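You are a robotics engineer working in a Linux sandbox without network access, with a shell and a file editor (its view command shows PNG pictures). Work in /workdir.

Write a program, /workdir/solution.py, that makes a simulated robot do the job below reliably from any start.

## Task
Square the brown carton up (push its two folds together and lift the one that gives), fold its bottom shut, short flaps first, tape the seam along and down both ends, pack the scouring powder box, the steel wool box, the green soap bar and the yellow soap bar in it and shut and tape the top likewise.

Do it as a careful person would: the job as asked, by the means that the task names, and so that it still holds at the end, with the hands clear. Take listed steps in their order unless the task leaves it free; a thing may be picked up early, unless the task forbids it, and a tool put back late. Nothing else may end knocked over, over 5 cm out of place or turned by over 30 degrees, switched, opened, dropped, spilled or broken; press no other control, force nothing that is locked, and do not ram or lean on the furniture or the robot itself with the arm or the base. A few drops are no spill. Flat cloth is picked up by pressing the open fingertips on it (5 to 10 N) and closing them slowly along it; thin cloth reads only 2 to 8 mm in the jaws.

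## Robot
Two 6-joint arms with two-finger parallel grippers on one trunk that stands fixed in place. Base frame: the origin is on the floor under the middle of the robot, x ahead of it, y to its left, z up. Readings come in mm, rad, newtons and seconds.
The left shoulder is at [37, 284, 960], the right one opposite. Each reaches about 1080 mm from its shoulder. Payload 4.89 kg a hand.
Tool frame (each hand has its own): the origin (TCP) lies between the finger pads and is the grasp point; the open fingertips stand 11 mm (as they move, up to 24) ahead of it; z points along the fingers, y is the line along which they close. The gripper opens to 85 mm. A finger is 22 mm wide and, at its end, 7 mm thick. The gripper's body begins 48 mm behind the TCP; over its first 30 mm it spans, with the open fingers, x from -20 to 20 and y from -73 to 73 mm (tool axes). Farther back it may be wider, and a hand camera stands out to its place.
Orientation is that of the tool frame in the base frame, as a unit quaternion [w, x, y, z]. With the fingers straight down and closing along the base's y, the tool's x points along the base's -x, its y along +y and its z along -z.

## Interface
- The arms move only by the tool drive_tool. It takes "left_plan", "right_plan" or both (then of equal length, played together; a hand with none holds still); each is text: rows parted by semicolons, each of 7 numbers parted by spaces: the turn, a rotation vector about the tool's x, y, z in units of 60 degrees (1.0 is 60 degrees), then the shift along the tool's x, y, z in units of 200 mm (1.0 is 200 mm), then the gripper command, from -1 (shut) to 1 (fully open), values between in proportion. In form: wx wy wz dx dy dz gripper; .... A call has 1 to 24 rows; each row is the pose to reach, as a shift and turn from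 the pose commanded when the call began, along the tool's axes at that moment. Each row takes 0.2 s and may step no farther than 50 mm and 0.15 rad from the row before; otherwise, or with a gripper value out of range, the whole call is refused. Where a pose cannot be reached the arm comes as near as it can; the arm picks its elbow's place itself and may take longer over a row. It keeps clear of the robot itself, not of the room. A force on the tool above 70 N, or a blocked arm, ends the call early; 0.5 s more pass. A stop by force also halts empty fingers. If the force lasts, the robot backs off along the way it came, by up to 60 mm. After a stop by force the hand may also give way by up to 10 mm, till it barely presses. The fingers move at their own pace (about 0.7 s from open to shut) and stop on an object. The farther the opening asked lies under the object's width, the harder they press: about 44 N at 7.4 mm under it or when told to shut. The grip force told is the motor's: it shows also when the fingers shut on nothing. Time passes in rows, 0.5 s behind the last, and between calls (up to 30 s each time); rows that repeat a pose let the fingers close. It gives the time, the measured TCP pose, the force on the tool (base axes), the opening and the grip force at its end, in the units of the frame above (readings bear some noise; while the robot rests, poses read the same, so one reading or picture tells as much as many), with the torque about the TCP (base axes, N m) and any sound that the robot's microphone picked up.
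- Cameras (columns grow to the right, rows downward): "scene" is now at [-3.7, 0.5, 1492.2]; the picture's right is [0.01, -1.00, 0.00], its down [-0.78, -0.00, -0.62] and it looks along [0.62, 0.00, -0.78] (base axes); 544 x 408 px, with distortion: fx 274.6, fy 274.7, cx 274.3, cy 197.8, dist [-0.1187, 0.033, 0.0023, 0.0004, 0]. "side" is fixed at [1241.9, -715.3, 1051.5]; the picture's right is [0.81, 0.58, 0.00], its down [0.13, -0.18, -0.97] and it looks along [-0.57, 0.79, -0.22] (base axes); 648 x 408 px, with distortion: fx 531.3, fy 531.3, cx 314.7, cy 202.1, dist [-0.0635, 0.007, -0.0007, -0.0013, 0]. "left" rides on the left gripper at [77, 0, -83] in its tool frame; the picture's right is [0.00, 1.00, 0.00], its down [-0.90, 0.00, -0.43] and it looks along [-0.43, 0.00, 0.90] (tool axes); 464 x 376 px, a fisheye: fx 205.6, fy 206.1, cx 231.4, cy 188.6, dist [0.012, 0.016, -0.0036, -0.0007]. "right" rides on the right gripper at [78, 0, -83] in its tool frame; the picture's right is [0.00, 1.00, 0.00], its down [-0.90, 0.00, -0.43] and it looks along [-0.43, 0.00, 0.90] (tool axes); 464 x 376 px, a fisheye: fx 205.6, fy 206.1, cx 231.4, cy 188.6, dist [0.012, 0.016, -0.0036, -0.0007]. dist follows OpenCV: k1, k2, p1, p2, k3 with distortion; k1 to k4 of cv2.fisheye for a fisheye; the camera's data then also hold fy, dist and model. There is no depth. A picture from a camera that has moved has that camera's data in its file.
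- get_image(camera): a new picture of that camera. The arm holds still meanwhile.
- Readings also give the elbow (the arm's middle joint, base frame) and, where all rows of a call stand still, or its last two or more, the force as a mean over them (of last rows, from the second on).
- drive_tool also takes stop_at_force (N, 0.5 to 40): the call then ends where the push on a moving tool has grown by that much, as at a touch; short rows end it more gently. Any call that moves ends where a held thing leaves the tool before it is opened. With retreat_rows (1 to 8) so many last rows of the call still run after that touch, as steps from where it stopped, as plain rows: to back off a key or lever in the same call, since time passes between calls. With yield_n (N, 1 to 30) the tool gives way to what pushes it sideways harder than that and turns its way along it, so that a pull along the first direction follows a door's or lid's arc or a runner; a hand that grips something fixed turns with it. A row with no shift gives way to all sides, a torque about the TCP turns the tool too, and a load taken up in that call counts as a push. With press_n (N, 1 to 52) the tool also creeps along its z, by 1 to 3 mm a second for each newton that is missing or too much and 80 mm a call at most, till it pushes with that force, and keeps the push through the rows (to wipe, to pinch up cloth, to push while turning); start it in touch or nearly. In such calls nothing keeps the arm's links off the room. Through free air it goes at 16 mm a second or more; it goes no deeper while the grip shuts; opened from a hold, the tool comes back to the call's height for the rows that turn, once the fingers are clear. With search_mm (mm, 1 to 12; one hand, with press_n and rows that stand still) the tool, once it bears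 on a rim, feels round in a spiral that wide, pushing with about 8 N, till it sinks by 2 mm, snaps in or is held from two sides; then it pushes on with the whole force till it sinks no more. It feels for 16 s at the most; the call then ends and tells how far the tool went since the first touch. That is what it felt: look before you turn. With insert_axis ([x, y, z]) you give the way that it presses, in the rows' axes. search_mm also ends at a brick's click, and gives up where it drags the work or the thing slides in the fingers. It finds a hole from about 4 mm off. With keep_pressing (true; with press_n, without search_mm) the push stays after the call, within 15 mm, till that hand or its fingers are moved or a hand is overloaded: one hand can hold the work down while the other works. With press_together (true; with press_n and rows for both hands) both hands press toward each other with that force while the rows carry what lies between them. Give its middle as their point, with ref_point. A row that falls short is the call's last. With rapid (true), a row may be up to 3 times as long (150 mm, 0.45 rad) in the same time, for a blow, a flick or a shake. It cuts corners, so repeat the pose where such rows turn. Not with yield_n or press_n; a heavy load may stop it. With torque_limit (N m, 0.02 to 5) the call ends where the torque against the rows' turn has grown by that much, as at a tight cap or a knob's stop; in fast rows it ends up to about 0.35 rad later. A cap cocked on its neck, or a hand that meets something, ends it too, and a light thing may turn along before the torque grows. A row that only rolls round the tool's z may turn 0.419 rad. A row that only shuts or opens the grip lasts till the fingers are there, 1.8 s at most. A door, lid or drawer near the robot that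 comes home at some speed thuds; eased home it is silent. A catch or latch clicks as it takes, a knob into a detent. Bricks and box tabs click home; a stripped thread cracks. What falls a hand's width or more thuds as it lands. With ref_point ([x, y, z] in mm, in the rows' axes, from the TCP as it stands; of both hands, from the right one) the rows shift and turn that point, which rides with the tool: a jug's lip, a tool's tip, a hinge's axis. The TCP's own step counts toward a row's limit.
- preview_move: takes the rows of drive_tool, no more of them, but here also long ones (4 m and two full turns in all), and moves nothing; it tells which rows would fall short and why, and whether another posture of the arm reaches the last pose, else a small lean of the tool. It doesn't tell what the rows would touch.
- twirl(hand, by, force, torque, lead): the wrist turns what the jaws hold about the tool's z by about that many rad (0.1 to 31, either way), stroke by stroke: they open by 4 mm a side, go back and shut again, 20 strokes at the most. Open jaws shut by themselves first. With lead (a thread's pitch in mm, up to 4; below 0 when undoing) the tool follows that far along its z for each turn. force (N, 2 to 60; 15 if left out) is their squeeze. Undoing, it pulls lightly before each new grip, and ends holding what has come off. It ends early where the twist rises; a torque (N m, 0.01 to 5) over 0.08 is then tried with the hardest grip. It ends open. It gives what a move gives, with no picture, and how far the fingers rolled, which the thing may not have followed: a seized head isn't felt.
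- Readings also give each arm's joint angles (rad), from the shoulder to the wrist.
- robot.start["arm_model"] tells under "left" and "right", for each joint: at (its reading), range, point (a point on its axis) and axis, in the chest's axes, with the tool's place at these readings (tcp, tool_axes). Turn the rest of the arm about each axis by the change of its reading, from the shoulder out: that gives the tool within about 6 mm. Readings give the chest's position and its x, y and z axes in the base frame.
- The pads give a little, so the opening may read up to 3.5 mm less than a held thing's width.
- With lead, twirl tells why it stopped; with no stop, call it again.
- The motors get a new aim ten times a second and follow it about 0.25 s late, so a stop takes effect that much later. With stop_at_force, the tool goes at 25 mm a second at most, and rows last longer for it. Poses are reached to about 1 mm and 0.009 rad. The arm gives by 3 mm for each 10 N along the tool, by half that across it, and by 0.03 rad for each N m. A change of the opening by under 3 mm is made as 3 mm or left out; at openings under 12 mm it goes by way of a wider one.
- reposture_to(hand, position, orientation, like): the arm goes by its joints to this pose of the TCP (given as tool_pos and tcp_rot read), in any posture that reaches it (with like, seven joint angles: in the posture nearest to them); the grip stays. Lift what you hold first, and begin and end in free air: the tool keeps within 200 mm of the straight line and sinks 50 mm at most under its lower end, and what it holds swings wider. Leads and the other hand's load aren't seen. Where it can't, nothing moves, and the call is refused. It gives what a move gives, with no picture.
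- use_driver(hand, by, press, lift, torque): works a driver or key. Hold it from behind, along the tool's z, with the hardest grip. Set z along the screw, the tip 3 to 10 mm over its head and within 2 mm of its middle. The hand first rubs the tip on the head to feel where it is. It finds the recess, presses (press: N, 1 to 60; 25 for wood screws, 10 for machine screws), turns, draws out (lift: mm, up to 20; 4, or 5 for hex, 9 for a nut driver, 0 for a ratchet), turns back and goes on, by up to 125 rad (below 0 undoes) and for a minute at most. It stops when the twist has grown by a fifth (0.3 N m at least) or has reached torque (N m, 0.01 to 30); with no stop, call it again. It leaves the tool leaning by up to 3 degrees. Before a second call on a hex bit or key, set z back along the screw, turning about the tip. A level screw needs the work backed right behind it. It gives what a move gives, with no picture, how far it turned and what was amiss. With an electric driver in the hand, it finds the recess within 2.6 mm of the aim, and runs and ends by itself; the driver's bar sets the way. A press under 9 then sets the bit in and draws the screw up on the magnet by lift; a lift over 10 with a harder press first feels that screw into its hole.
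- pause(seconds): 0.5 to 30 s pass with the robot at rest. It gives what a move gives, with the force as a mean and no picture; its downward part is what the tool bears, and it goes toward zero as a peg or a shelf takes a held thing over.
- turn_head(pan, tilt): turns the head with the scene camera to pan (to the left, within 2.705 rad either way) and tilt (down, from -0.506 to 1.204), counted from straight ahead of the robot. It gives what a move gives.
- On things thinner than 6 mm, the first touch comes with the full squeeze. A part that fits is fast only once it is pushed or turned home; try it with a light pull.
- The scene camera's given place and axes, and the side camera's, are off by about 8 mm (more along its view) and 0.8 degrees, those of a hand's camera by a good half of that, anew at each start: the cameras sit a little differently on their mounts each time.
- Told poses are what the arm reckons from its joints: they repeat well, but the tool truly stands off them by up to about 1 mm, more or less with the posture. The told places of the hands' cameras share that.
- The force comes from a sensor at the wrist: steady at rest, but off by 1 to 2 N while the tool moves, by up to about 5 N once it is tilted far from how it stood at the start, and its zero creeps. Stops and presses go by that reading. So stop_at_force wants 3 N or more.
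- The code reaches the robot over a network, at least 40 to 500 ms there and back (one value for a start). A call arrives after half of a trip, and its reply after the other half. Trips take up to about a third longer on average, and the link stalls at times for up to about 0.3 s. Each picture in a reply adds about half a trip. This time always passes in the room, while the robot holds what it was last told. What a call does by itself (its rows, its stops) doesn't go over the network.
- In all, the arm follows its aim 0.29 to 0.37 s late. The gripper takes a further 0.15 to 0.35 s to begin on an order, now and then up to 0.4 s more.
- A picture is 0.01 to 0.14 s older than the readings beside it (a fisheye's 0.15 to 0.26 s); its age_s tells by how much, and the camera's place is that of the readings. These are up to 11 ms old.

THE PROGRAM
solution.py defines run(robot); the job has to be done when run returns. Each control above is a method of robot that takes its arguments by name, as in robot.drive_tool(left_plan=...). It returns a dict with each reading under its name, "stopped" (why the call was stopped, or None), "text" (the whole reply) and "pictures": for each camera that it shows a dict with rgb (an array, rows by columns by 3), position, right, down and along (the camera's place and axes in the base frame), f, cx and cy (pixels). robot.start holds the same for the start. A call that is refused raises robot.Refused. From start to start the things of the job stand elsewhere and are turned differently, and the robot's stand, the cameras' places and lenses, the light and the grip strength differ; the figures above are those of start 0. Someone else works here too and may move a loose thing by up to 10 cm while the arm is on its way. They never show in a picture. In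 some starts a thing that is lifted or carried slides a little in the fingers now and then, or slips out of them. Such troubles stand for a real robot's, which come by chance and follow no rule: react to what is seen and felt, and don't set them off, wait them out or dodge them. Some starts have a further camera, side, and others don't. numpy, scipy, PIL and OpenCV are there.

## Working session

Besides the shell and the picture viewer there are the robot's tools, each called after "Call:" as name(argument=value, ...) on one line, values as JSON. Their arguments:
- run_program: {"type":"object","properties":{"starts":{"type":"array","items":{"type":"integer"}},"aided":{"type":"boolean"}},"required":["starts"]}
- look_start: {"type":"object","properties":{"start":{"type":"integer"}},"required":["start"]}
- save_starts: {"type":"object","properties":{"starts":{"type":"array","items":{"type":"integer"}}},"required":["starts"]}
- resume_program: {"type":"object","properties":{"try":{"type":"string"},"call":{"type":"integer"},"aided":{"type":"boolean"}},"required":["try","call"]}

Start 0 reads:
time: 0.0
left_tool_pos: [520.3, 207.8, 1058.1]
left_tcp_rot: [0.0, 0.0, 1.0, 0.0]
left_wrist_force: [0.0, 0.0, 0.0]
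left_moment: [0.0, 0.0, 0.0]
left_gripper_width: 85.1
left_gripper_force: 0.1
left_joint angles: [0.164, 0.016, 0.0, 1.773, 1.789, 1.571, 0.164]
left_elbow: [65.0, 412.0, 1385.0]
right_tool_pos: [674.0, -348.2, 995.0]
right_tcp_rot: [0.0, 0.0, 1.0, 0.0]
right_wrist_force: [0.0, 0.0, 0.0]
right_moment: [0.0, 0.0, 0.0]
right_gripper_width: 85.1
right_gripper_force: 0.0
right_joint angles: [-0.103, 0.318, 0.0, 1.583, 1.901, 1.571, -0.103]
right_elbow: [192.9, -427.1, 1364.0]
chest position: [-0.1, -0.2, 960.0]
chest axes: [[1.0, 0.0, 0.0], [0.0, 1.0, 0.0], [0.0, 0.0, 1.0]]
head pan, tilt: [0.005, 0.895]
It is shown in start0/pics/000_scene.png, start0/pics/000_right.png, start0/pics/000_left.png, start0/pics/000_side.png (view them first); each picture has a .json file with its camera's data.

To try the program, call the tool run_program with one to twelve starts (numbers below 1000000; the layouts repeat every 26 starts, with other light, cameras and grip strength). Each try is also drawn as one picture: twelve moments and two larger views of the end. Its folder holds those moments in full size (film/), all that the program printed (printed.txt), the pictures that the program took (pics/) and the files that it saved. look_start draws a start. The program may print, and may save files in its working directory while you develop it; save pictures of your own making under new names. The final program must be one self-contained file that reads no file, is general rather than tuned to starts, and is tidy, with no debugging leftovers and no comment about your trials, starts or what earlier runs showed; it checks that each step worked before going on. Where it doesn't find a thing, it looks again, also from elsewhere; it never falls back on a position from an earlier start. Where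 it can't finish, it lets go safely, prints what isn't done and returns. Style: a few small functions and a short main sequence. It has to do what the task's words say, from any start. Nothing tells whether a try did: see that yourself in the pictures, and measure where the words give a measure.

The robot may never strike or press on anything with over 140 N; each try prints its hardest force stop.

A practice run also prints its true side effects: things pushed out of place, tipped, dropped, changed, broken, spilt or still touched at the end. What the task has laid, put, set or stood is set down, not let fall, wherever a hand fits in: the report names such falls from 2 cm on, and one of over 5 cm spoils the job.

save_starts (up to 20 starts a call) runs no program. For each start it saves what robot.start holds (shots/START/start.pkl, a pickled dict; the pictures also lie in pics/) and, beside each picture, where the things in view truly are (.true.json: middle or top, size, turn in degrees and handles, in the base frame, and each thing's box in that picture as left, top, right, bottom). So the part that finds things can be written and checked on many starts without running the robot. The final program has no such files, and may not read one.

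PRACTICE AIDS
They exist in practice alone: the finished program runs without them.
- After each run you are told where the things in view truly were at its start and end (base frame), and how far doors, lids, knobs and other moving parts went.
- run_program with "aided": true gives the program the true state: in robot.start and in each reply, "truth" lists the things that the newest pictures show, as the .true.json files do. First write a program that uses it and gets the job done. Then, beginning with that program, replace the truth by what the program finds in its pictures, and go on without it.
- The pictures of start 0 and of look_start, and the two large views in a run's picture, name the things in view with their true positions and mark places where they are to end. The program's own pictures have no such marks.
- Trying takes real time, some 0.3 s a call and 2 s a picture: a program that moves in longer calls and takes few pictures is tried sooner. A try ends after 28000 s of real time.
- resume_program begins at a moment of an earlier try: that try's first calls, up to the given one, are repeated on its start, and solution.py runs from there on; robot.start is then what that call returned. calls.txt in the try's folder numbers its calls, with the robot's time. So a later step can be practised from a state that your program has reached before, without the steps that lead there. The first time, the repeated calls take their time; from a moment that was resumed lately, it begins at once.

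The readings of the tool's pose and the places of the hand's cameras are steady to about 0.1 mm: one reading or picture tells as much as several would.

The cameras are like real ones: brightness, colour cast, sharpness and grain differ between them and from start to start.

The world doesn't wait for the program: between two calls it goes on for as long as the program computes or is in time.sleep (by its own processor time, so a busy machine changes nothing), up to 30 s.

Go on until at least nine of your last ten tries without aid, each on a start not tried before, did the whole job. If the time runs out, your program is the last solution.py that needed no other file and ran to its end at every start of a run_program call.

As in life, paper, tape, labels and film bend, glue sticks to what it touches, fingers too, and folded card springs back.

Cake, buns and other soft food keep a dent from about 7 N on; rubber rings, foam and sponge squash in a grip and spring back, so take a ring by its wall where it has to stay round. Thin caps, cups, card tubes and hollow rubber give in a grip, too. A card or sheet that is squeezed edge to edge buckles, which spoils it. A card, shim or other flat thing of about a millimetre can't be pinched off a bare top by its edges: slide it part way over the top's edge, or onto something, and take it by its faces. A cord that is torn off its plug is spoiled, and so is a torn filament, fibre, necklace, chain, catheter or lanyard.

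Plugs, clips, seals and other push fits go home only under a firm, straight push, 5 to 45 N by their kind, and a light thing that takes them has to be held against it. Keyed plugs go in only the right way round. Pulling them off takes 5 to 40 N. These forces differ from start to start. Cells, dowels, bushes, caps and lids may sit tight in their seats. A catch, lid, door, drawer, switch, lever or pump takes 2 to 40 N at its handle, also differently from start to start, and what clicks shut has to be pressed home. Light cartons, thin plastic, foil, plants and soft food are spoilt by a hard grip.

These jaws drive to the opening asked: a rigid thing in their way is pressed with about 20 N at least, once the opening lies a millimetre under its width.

```bash
cd /workdir; ls -laR . | head -50; cat start0/pics/*.json; nproc; free -g
```

```text
.:
total 16
drwxr-xr-x  4 agent agent 4096 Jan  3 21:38 .
drwxr-xr-x 22 root  root  4096 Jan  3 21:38 ..
drwxr-xr-x  2 agent agent 4096 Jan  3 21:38 pics
drwxr-xr-x  3 agent agent 4096 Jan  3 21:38 start0

./pics:
total 8
drwxr-xr-x 2 agent agent 4096 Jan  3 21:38 .
drwxr-xr-x 4 agent agent 4096 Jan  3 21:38 ..

./start0:
total 12
drwxr-xr-x 3 agent agent 4096 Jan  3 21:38 .
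drwxr-xr-x 4 agent agent 4096 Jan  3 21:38 ..
drwxr-xr-x 2 agent agent 4096 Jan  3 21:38 pics

./start0/pics:
total 1292
drwxr-xr-x 2 agent agent   4096 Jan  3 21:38 .
drwxr-xr-x 3 agent agent   4096 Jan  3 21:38 ..
-rw-r--r-- 1 agent agent    268 Jan  1  1970 000_left.json
-rw-r--r-- 1 agent agent 281200 Jan  1  1970 000_left.png
-rw-r--r-- 1 agent agent    269 Jan  1  1970 000_right.json
-rw-r--r-- 1 agent agent 270304 Jan  1  1970 000_right.png
-rw-r--r-- 1 agent agent    264 Jan  1  1970 000_scene.json
-rw-r--r-- 1 agent agent 323069 Jan  1  1970 000_scene.png
-rw-r--r-- 1 agent agent    274 Jan  1  1970 000_side.json
-rw-r--r-- 1 agent agent 419018 Jan  1  1970 000_side.png
{"position": [443.7, 208.8, 1141.4], "right": [0.0002, 1.0, 0.0013], "down": [0.9027, -0.0008, 0.4302], "along": [0.4302, 0.0012, -0.9027], "f": 205.6, "cx": 231.4, "cy": 188.6, "fy": 206.1, "dist": [0.012, 0.016, -0.0036, -0.0007], "model": "fisheye", "age_s": 0.216}{"position": [596.4, -348.4, 1078.6], "right": [0.0005, 1.0, 0.0022], "down": [0.9023, -0.0015, 0.4311], "along": [0.4311, 0.0018, -0.9023], "f": 205.6, "cx": 231.4, "cy": 188.6, "fy": 206.1, "dist": [0.012, 0.016, -0.0036, -0.0007], "model": "fisheye", "age_s": 0.185}{"position": [-3.7, 0.5, 1492.2], "right": [0.0052, -1.0, 0.0], "down": [-0.781, -0.004, -0.6246], "along": [0.6246, 0.0032, -0.781], "f": 274.6, "cx": 274.3, "cy": 197.8, "fy": 274.7, "dist": [-0.1187, 0.033, 0.0023, 0.0004, 0], "model": "radial", "age_s": 0.044}{"position": [1241.9, -715.3, 1051.5], "right": [0.8141, 0.5808, 0.0], "down": [0.1301, -0.1824, -0.9746], "along": [-0.566, 0.7934, -0.2241], "f": 531.3, "cx": 314.7, "cy": 202.1, "fy": 531.3, "dist": [-0.0635, 0.007, -0.0007, -0.0013, 0], "model": "radial", "age_s": 0.04}2
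               total        used        free      shared  buff/cache   available
Mem:               3           0           3           0           0           3
Swap:              0           0           0
```

View /workdir/start0/pics/000_scene.png

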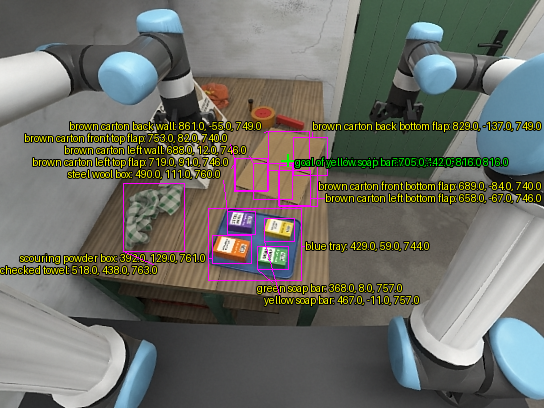

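View /workdir/start0/pics/000_side.png

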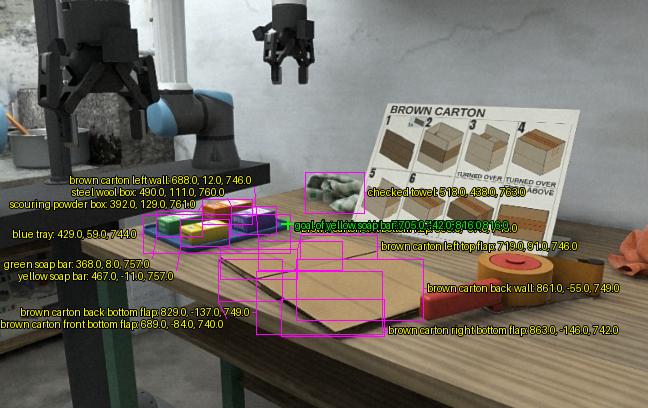

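View /workdir/start0/pics/000_left.png

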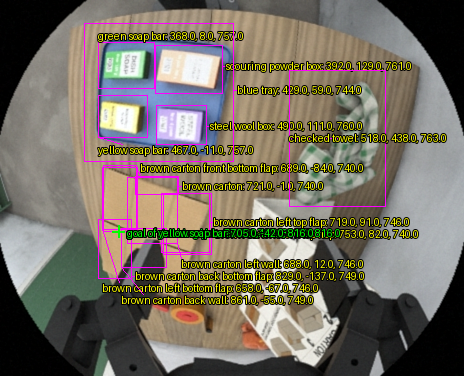

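View /workdir/start0/pics/000_right.png

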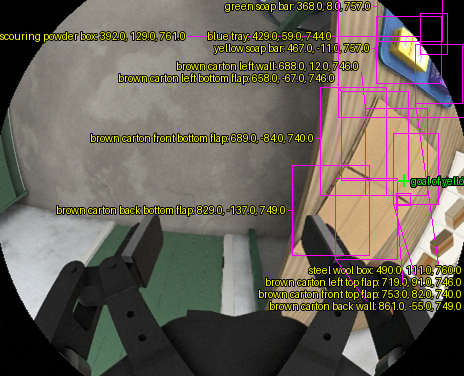

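Call:
save_starts(starts=[0,1,2,3,4,5,6,7,8,9,10,11,12,13,14,15,16,17,18,19])

```text
shots/0: start.pkl, pics/000_scene.true.json, pics/000_right.true.json, pics/000_left.true.json, pics/000_side.true.json
shots/1: start.pkl, pics/000_scene.true.json, pics/000_right.true.json, pics/000_left.true.json, pics/000_side.true.json
shots/2: start.pkl, pics/000_scene.true.json, pics/000_right.true.json, pics/000_left.true.json, pics/000_side.true.json
shots/3: start.pkl, pics/000_scene.true.json, pics/000_right.true.json, pics/000_left.true.json, pics/000_side.true.json
shots/4: start.pkl, pics/000_scene.true.json, pics/000_right.true.json, pics/000_left.true.json, pics/000_side.true.json
shots/5: start.pkl, pics/000_scene.true.json, pics/000_right.true.json, pics/000_left.true.json, pics/000_side.true.json
shots/6: start.pkl, pics/000_scene.true.json, pics/000_right.true.json, pics/000_left.true.json, pics/000_side.true.json
shots/7: start.pkl, pics/000_scene.true.json, pics/000_right.true.json, pics/000_left.true.json, pics/000_side.true.json
shots/8: start.pkl, pics/000_scene.true.json, pics/000_right.true.json, pics/000_left.true.json, pics/000_side.true.json
shots/9: start.pkl, pics/000_scene.true.json, pics/000_right.true.json, pics/000_left.true.json, pics/000_side.true.json
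shots/10: start.pkl, pics/000_scene.true.json, pics/000_right.true.json, pics/000_left.true.json, pics/000_side.true.json
shots/11: start.pkl, pics/000_scene.true.json, pics/000_right.true.json, pics/000_left.true.json, pics/000_side.true.json
shots/12: start.pkl, pics/000_scene.true.json, pics/000_right.true.json, pics/000_left.true.json, pics/000_side.true.json
shots/13: start.pkl, pics/000_scene.true.json, pics/000_right.true.json, pics/000_left.true.json, pics/000_side.true.json
shots/14: start.pkl, pics/000_scene.true.json, pics/000_right.true.json, pics/000_left.true.json, pics/000_side.true.json
shots/15: start.pkl, pics/000_scene.true.json, pics/000_right.true.json, pics/000_left.true.json, pics/000_side.true.json
shots/16: start.pkl, pics/000_scene.true.json, pics/000_right.true.json, pics/000_left.true.json, pics/000_side.true.json
shots/17: start.pkl, pics/000_scene.true.json, pics/000_right.true.json, pics/000_left.true.json, pics/000_side.true.json
shots/18: start.pkl, pics/000_scene.true.json, pics/000_right.true.json, pics/000_left.true.json, pics/000_side.true.json
shots/19: start.pkl, pics/000_scene.true.json, pics/000_right.true.json, pics/000_left.true.json, pics/000_side.true.json
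```

Call:
save_starts(starts=[20,21,22,23,24,25])

```text
shots/20: start.pkl, pics/000_scene.true.json, pics/000_right.true.json, pics/000_left.true.json, pics/000_side.true.json
shots/21: start.pkl, pics/000_scene.true.json, pics/000_right.true.json, pics/000_left.true.json, pics/000_side.true.json
shots/22: start.pkl, pics/000_scene.true.json, pics/000_right.true.json, pics/000_left.true.json, pics/000_side.true.json
shots/23: start.pkl, pics/000_scene.true.json, pics/000_right.true.json, pics/000_left.true.json, pics/000_side.true.json
shots/24: start.pkl, pics/000_scene.true.json, pics/000_right.true.json, pics/000_left.true.json, pics/000_side.true.json
shots/25: start.pkl, pics/000_scene.true.json, pics/000_right.true.json, pics/000_left.true.json, pics/000_side.true.json
```

```bash
cd /workdir; ls shots/0 shots/0/pics; cat shots/0/pics/000_scene.true.json; echo; echo; cat shots/0/pics/000_side.true.json; python3 -c "
import pickle
d=pickle.load(open('shots/0/start.pkl','rb'))
for k,v in d.items():
    if k=='pictures':
        for c,p in v.items(): print(c,{a:(b if a!='rgb' else b.shape) for a,b in p.items()})
    else: print(k,repr(v))
"; python3 -V; pip list 2>/dev/null
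```

```text
shots/0:
pics
start.pkl

shots/0/pics:
000_left.json
000_left.png
000_left.true.json
000_right.json
000_right.png
000_right.true.json
000_scene.json
000_scene.png
000_scene.true.json
000_side.json
000_side.png
000_side.true.json
{"time_s": 0.0, "things": [{"name": "brown carton", "centre": [721.0, -1.0, 740.0], "size": [220.0, 101.0, 4.0], "yaw": -21.0, "tilt": 0, "foot_top_z": [738.0, 741.0]}, {"name": "scouring powder box", "centre": [392.0, 129.0, 761.0], "size": [55.0, 100.0, 38.0], "yaw": -12.0, "tilt": 0, "foot_top_z": [742.0, 780.0], "box": [212, 235, 251, 263]}, {"name": "brown carton inside", "top": [705.0, -42.0, 816.0], "size": [208.0, 138.0], "yaw": -21.0}, {"name": "steel wool box", "centre": [490.0, 111.0, 760.0], "size": [55.0, 80.0, 36.0], "yaw": -8.0, "tilt": 0, "foot_top_z": [742.0, 778.0], "box": [227, 211, 255, 234]}, {"name": "green soap bar", "centre": [368.0, 8.0, 757.0], "size": [52.0, 85.0, 30.0], "yaw": -9.0, "tilt": 0, "foot_top_z": [742.0, 772.0], "box": [257, 246, 288, 269]}, {"name": "yellow soap bar", "centre": [467.0, -11.0, 757.0], "size": [52.0, 85.0, 30.0], "yaw": -14.0, "tilt": 0, "foot_top_z": [742.0, 772.0], "box": [264, 218, 294, 241]}, {"name": "brown carton back bottom flap", "centre": [829.0, -137.0, 749.0], "handles": [[852.0, -178.0, 749.0]], "moves": "turns", "axis": [0.93, -0.36, 0.0], "pivot": [843.0, -102.0, 749.0], "now": 0.0, "shut_open": [90.0, 0.0], "box": [293, 137, 327, 175]}, {"name": "blue tray", "centre": [429.0, 59.0, 744.0], "size": [210.0, 260.0, 13.0], "yaw": -11.0, "tilt": 0, "foot_top_z": [738.0, 751.0], "box": [208, 208, 301, 280]}, {"name": "brown carton front bottom flap", "centre": [689.0, -84.0, 740.0], "handles": [[645.0, -99.0, 740.0]], "moves": "turns", "axis": [-0.93, 0.36, 0.0], "pivot":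 [703.0, -48.0, 740.0], "now": 0.0, "shut_open": [90.0, 0.0], "box": [279, 165, 317, 206]}, {"name": "brown carton right bottom flap", "centre": [863.0, -146.0, 742.0], "handles": [[830.0, -166.0, 741.0]], "moves": "turns", "axis": [-0.93, 0.36, -0.03], "pivot": [877.0, -111.0, 742.0], "now": -0.0, "shut_open": [90.0, 0.0]}, {"name": "brown carton left bottom flap", "centre": [658.0, -67.0, 746.0], "handles": [[670.0, -104.0, 747.0]], "moves": "turns", "axis": [0.93, -0.36, 0.03], "pivot": [671.0, -32.0, 746.0], "now": 0.0, "shut_open": [90.0, 0.0], "box": [278, 170, 310, 205]}, {"name": "checked towel", "centre": [518.0, 438.0, 763.0], "corners": [[404.0, 415.0, 767.0], [640.0, 342.0, 739.0], [656.0, 415.0, 741.0], [498.0, 525.0, 739.0]], "top_z": 809.0, "own_corners": [[431.0, 485.0, 739.0], [526.0, 427.0, 739.0], [617.0, 388.0, 739.0], [498.0, 525.0, 739.0]], "lies_open": 0.23, "box": [123, 183, 184, 251]}, {"name": "brown carton left top flap", "centre": [719.0, 91.0, 746.0], "handles": [[729.0, 119.0, 746.0]], "moves": "turns", "axis": [-0.93, 0.36, -0.03], "pivot": [705.0, 55.0, 746.0], "now": 0.0, "shut_open": [90.0, 0.0], "box": [235, 158, 268, 190]}, {"name": "brown carton left wall", "centre": [688.0, 12.0, 746.0], "moves": "turns", "axis": [-0.36, -0.93, 0.0], "pivot": [758.0, -15.0, 747.0], "now": 2.0, "shut_open": [90.0, 0.0], "box": [253, 163, 292, 199]}, {"name": "brown carton front top flap", "centre": [753.0, 82.0, 740.0], "handles": [[764.0, 110.0, 740.0]], "moves": "turns", "axis": [0.93, -0.36, 0.0], "pivot": [739.0, 47.0, 740.0], "now": 0.0, "shut_open": [90.0, 0.0], "box": [234, 158, 267, 191]}, {"name": "brown carton back wall", "centre": [861.0, -55.0, 749.0], "moves": "turns", "axis": [-0.36, -0.93, 0.0], "pivot": [964.0, -94.0, 747.0], "now": 178.0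, "shut_open": [90.0, 0.0], "box": [268, 131, 309, 170]}]}

{"time_s": 0.0, "things": [{"name": "brown carton", "centre": [721.0, -1.0, 740.0], "size": [220.0, 101.0, 4.0], "yaw": -21.0, "tilt": 0, "foot_top_z": [738.0, 741.0]}, {"name": "scouring powder box", "centre": [392.0, 129.0, 761.0], "size": [55.0, 100.0, 38.0], "yaw": -12.0, "tilt": 0, "foot_top_z": [742.0, 780.0], "box": [202, 199, 252, 224]}, {"name": "brown carton inside", "top": [705.0, -42.0, 816.0], "size": [208.0, 138.0], "yaw": -21.0}, {"name": "steel wool box", "centre": [490.0, 111.0, 760.0], "size": [55.0, 80.0, 36.0], "yaw": -8.0, "tilt": 0, "foot_top_z": [742.0, 778.0], "box": [231, 206, 276, 234]}, {"name": "green soap bar", "centre": [368.0, 8.0, 757.0], "size": [52.0, 85.0, 30.0], "yaw": -9.0, "tilt": 0, "foot_top_z": [742.0, 772.0], "box": [156, 211, 202, 236]}, {"name": "yellow soap bar", "centre": [467.0, -11.0, 757.0], "size": [52.0, 85.0, 30.0], "yaw": -14.0, "tilt": 0, "foot_top_z": [742.0, 772.0], "box": [180, 219, 229, 246]}, {"name": "brown carton back bottom flap", "centre": [829.0, -137.0, 749.0], "handles": [[852.0, -178.0, 749.0]], "moves": "turns", "axis": [0.93, -0.36, 0.0], "pivot": [843.0, -102.0, 749.0], "now": 0.0, "shut_open": [90.0, 0.0], "box": [256, 271, 382, 334]}, {"name": "blue tray", "centre": [429.0, 59.0, 744.0], "size": [210.0, 260.0, 13.0], "yaw": -11.0, "tilt": 0, "foot_top_z": [738.0, 751.0], "box": [143, 214, 290, 253]}, {"name": "brown carton front bottom flap", "centre": [689.0, -84.0, 740.0], "handles": [[645.0, -99.0, 740.0]], "moves": "turns", "axis": [-0.93, 0.36, 0.0], "pivot": [703.0, -48.0, 740.0], "now": 0.0, "shut_open": [90.0, 0.0], "box": [218, 259, 282, 301]}, {"name": "brown carton right bottom flap", "centre": [863.0, -146.0, 742.0], "handles": [[830.0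, -166.0, 741.0]], "moves": "turns", "axis": [-0.93, 0.36, -0.03], "pivot": [877.0, -111.0, 742.0], "now": -0.0, "shut_open": [90.0, 0.0], "box": [281, 299, 384, 336]}, {"name": "brown carton left bottom flap", "centre": [658.0, -67.0, 746.0], "handles": [[670.0, -104.0, 747.0]], "moves": "turns", "axis": [0.93, -0.36, 0.03], "pivot": [671.0, -32.0, 746.0], "now": 0.0, "shut_open": [90.0, 0.0], "box": [220, 249, 297, 279]}, {"name": "checked towel", "centre": [518.0, 438.0, 763.0], "corners": [[404.0, 415.0, 767.0], [640.0, 342.0, 739.0], [656.0, 415.0, 741.0], [498.0, 525.0, 739.0]], "top_z": 809.0, "own_corners": [[431.0, 485.0, 739.0], [526.0, 427.0, 739.0], [617.0, 388.0, 739.0], [498.0, 525.0, 739.0]], "lies_open": 0.23, "box": [305, 172, 364, 213]}, {"name": "brown carton left top flap", "centre": [719.0, 91.0, 746.0], "handles": [[729.0, 119.0, 746.0]], "moves": "turns", "axis": [-0.93, 0.36, -0.03], "pivot": [705.0, 55.0, 746.0], "now": 0.0, "shut_open": [90.0, 0.0], "box": [300, 235, 377, 259]}, {"name": "brown carton left wall", "centre": [688.0, 12.0, 746.0], "moves": "turns", "axis": [-0.36, -0.93, 0.0], "pivot": [758.0, -15.0, 747.0], "now": 2.0, "shut_open": [90.0, 0.0], "box": [258, 241, 342, 270]}, {"name": "brown carton front top flap", "centre": [753.0, 82.0, 740.0], "handles": [[764.0, 110.0, 740.0]], "moves": "turns", "axis": [0.93, -0.36, 0.0], "pivot": [739.0, 47.0, 740.0], "now": 0.0, "shut_open": [90.0, 0.0]}, {"name": "brown carton back wall", "centre": [861.0, -55.0, 749.0], "moves": "turns", "axis": [-0.36, -0.93, 0.0], "pivot": [964.0, -94.0, 747.0], "now": 178.0, "shut_open": [90.0, 0.0], "box": [296, 259, 423, 320]}]}stopped None
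text 'time: 0.0\nleft_tool_pos: [520.3, 207.8, 1058.1]\nleft_tcp_rot: [0.0, 0.0, 1.0, 0.0]\nleft_wrist_force: [0.0, 0.0, 0.0]\nleft_moment: [0.0, 0.0, 0.0]\nleft_gripper_width: 85.1\nleft_gripper_force: 0.1\nleft_joint angles: [0.164, 0.016, 0.0, 1.773, 1.789, 1.571, 0.164]\nleft_elbow: [65.0, 412.0, 1385.0]\nright_tool_pos: [674.0, -348.2, 995.0]\nright_tcp_rot: [0.0, 0.0, 1.0, 0.0]\nright_wrist_force: [0.0, 0.0, 0.0]\nright_moment: [0.0, 0.0, 0.0]\nright_gripper_width: 85.1\nright_gripper_force: 0.0\nright_joint angles: [-0.103, 0.318, 0.0, 1.583, 1.901, 1.571, -0.103]\nright_elbow: [192.9, -427.1, 1364.0]\nchest position: [-0.1, -0.2, 960.0]\nchest axes: [[1.0, 0.0, 0.0], [0.0, 1.0, 0.0], [0.0, 0.0, 1.0]]\nhead pan, tilt: [0.005, 0.895]'
time 0.0
left_tool_pos [520.3, 207.8, 1058.1]
left_tcp_rot [0.0, 0.0, 1.0, 0.0]
left_wrist_force [0.0, 0.0, 0.0]
left_moment [0.0, 0.0, 0.0]
left_gripper_width 85.1
left_gripper_force 0.1
left_joint angles [0.164, 0.016, 0.0, 1.773, 1.789, 1.571, 0.164]
left_elbow [65.0, 412.0, 1385.0]
right_tool_pos [674.0, -348.2, 995.0]
right_tcp_rot [0.0, 0.0, 1.0, 0.0]
right_wrist_force [0.0, 0.0, 0.0]
right_moment [0.0, 0.0, 0.0]
right_gripper_width 85.1
right_gripper_force 0.0
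right_joint angles [-0.103, 0.318, 0.0, 1.583, 1.901, 1.571, -0.103]
right_elbow [192.9, -427.1, 1364.0]
chest position [-0.1, -0.2, 960.0]
chest axes [[1.0, 0.0, 0.0], [0.0, 1.0, 0.0], [0.0, 0.0, 1.0]]
head pan, tilt [0.005, 0.895]
scene {'position': array([-3.7000e+00,  5.0000e-01,  1.4922e+03]), 'right': array([ 0.0052, -1.    ,  0.    ]), 'down': array([-0.781 , -0.004 , -0.6246]), 'along': array([ 0.6246,  0.0032, -0.781 ]), 'f': 274.6, 'cx': 274.3, 'cy': 197.8, 'fy': 274.7, 'dist': array([-0.1187,  0.033 ,  0.0023,  0.0004,  0.    ]), 'model': 'radial', 'age_s': 0.044, 'rgb': (408, 544, 3)}
right {'position': array([ 596.4, -348.4, 1078.6]), 'right': array([5.0e-04, 1.0e+00, 2.2e-03]), 'down': array([ 0.9023, -0.0015,  0.4311]), 'along': array([ 0.4311,  0.0018, -0.9023]), 'f': 205.6, 'cx': 231.4, 'cy': 188.6, 'fy': 206.1, 'dist': array([ 0.012 ,  0.016 , -0.0036, -0.0007]), 'model': 'fisheye', 'age_s': 0.185, 'rgb': (376, 464, 3)}
left {'position': array([ 443.7,  208.8, 1141.4]), 'right': array([2.0e-04, 1.0e+00, 1.3e-03]), 'down': array([ 9.027e-01, -8.000e-04,  4.302e-01]), 'along': array([ 0.4302,  0.0012, -0.9027]), 'f': 205.6, 'cx': 231.4, 'cy': 188.6, 'fy': 206.1, 'dist': array([ 0.012 ,  0.016 , -0.0036, -0.0007]), 'model': 'fisheye', 'age_s': 0.216, 'rgb': (376, 464, 3)}
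side {'position': array([1241.9, -715.3, 1051.5]), 'right': array([0.8141, 0.5808, 0.    ]), 'down': array([ 0.1301, -0.1824, -0.9746]), 'along': array([-0.566 ,  0.7934, -0.2241]), 'f': 531.3, 'cx': 314.7, 'cy': 202.1, 'fy': 531.3, 'dist': array([-0.0635,  0.007 , -0.0007, -0.0013,  0.    ]), 'model': 'radial', 'age_s': 0.04, 'rgb': (408, 648, 3)}
arm_model {'left': {'at': [0.16441, 0.01536, 0.0, 1.77343, 1.78826, 1.57045, 0.16493], 'range': [[-2.96706, 2.96706], [-1.65806, 1.95477], [0.0, 0.0], [0.03491, 2.86234], [-1.15192, 4.76475], [-2.96706, 2.96706], [-3.05433, 3.05433]], 'point': [[60.0, 420.0, 0.0], [37.4, 283.9, 0.0], [37.4, 283.9, 0.0], [65.3, 412.0, 425.0], [442.8, 349.4, 340.2], [422.0, 224.1, 340.2], [520.6, 207.7, 240.1]], 'axis': [[0.0, 0.0, -1.0], [0.1637, 0.9865, 0.0], [0.0, 0.0, 0.0], [0.1637, 0.9865, 0.0], [-0.1637, -0.9865, 0.0], [0.9865, -0.1637, -0.0005], [0.0006, 0.0003, 1.0]], 'slides': [False, False, False, False, False, False, False], 'tcp': [520.6, 207.7, 98.1], 'tool_axes': [[-1.0, -0.0005, 0.0006], [-0.0005, 1.0, -0.0003], [-0.0006, -0.0003, -1.0]]}, 'right': {'at': [-0.10263, 0.31713, 0.0, 1.58319, 1.90049, 1.57045, -0.1028], 'range': [[-2.96706, 2.96706], [-1.65806, 1.95477], [0.0, 0.0], [0.03491, 2.86234], [-1.15192, 4.76475], [-2.96706, 2.96706], [-3.05433, 3.05433]], 'point': [[60.0, -420.0, 0.0], [74.1, -282.7, 0.0], [74.1, -282.7, 0.0], [192.6, -426.6, 403.8], [561.5, -464.6, 276.9], [574.5, -338.3, 276.9], [674.0, -348.5, 177.0]], 'axis': [[0.0, 0.0, 1.0], [0.1024, 0.9947, 0.0], [0.0, 0.0, 0.0], [0.1024, 0.9947, 0.0], [-0.1024, -0.9947, 0.0], [-0.9947, 0.1024, -0.0002], [0.0002, 0.0004, -1.0]], 'slides': [False, False, False, False, False, False, False], 'tcp': [674.0, -348.4, 34.9], 'tool_axes': [[-1.0, -0.0002, -0.0002], [-0.0002,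 1.0, 0.0004], [0.0002, 0.0004, -1.0]]}}
Python 3.13.15
```

```bash
cd /workdir; mkdir -p tmp; python3 -c "
import cv2,numpy,scipy,PIL;print(cv2.__version__,numpy.__version__,scipy.__version__)
try:
    import mujoco; print('mujoco')
except Exception as e: print(e)
try:
    import matplotlib; print('mpl')
except Exception as e: print(e)
from PIL import Image
im=Image.open('shots/0/pics/000_side.png'); im.crop((300,90,648,350)).resize((1392,1040),Image.LANCZOS).save('tmp/a.png')
import os
ims=[Image.open(f'shots/{i}/pics/000_scene.png') for i in range(26)]
for k in range(0,26,9):
    W=Image.new('RGB',(544*3,408*3))
    for j,im in enumerate(ims[k:k+9]): W.paste(im,(544*(j%3),408*(j//3)))
    W.save(f'tmp/sc{k}.png')
"; which gcc g++ cc
```

```text
4.12.0 2.3.5 1.16.1
mujoco
No module named 'matplotlib'which: no gcc in (/usr/local/sbin:/usr/local/bin:/usr/sbin:/usr/bin:/sbin:/bin)
which: no g++ in (/usr/local/sbin:/usr/local/bin:/usr/sbin:/usr/bin:/sbin:/bin)
which: no cc in (/usr/local/sbin:/usr/local/bin:/usr/sbin:/usr/bin:/sbin:/bin)
```

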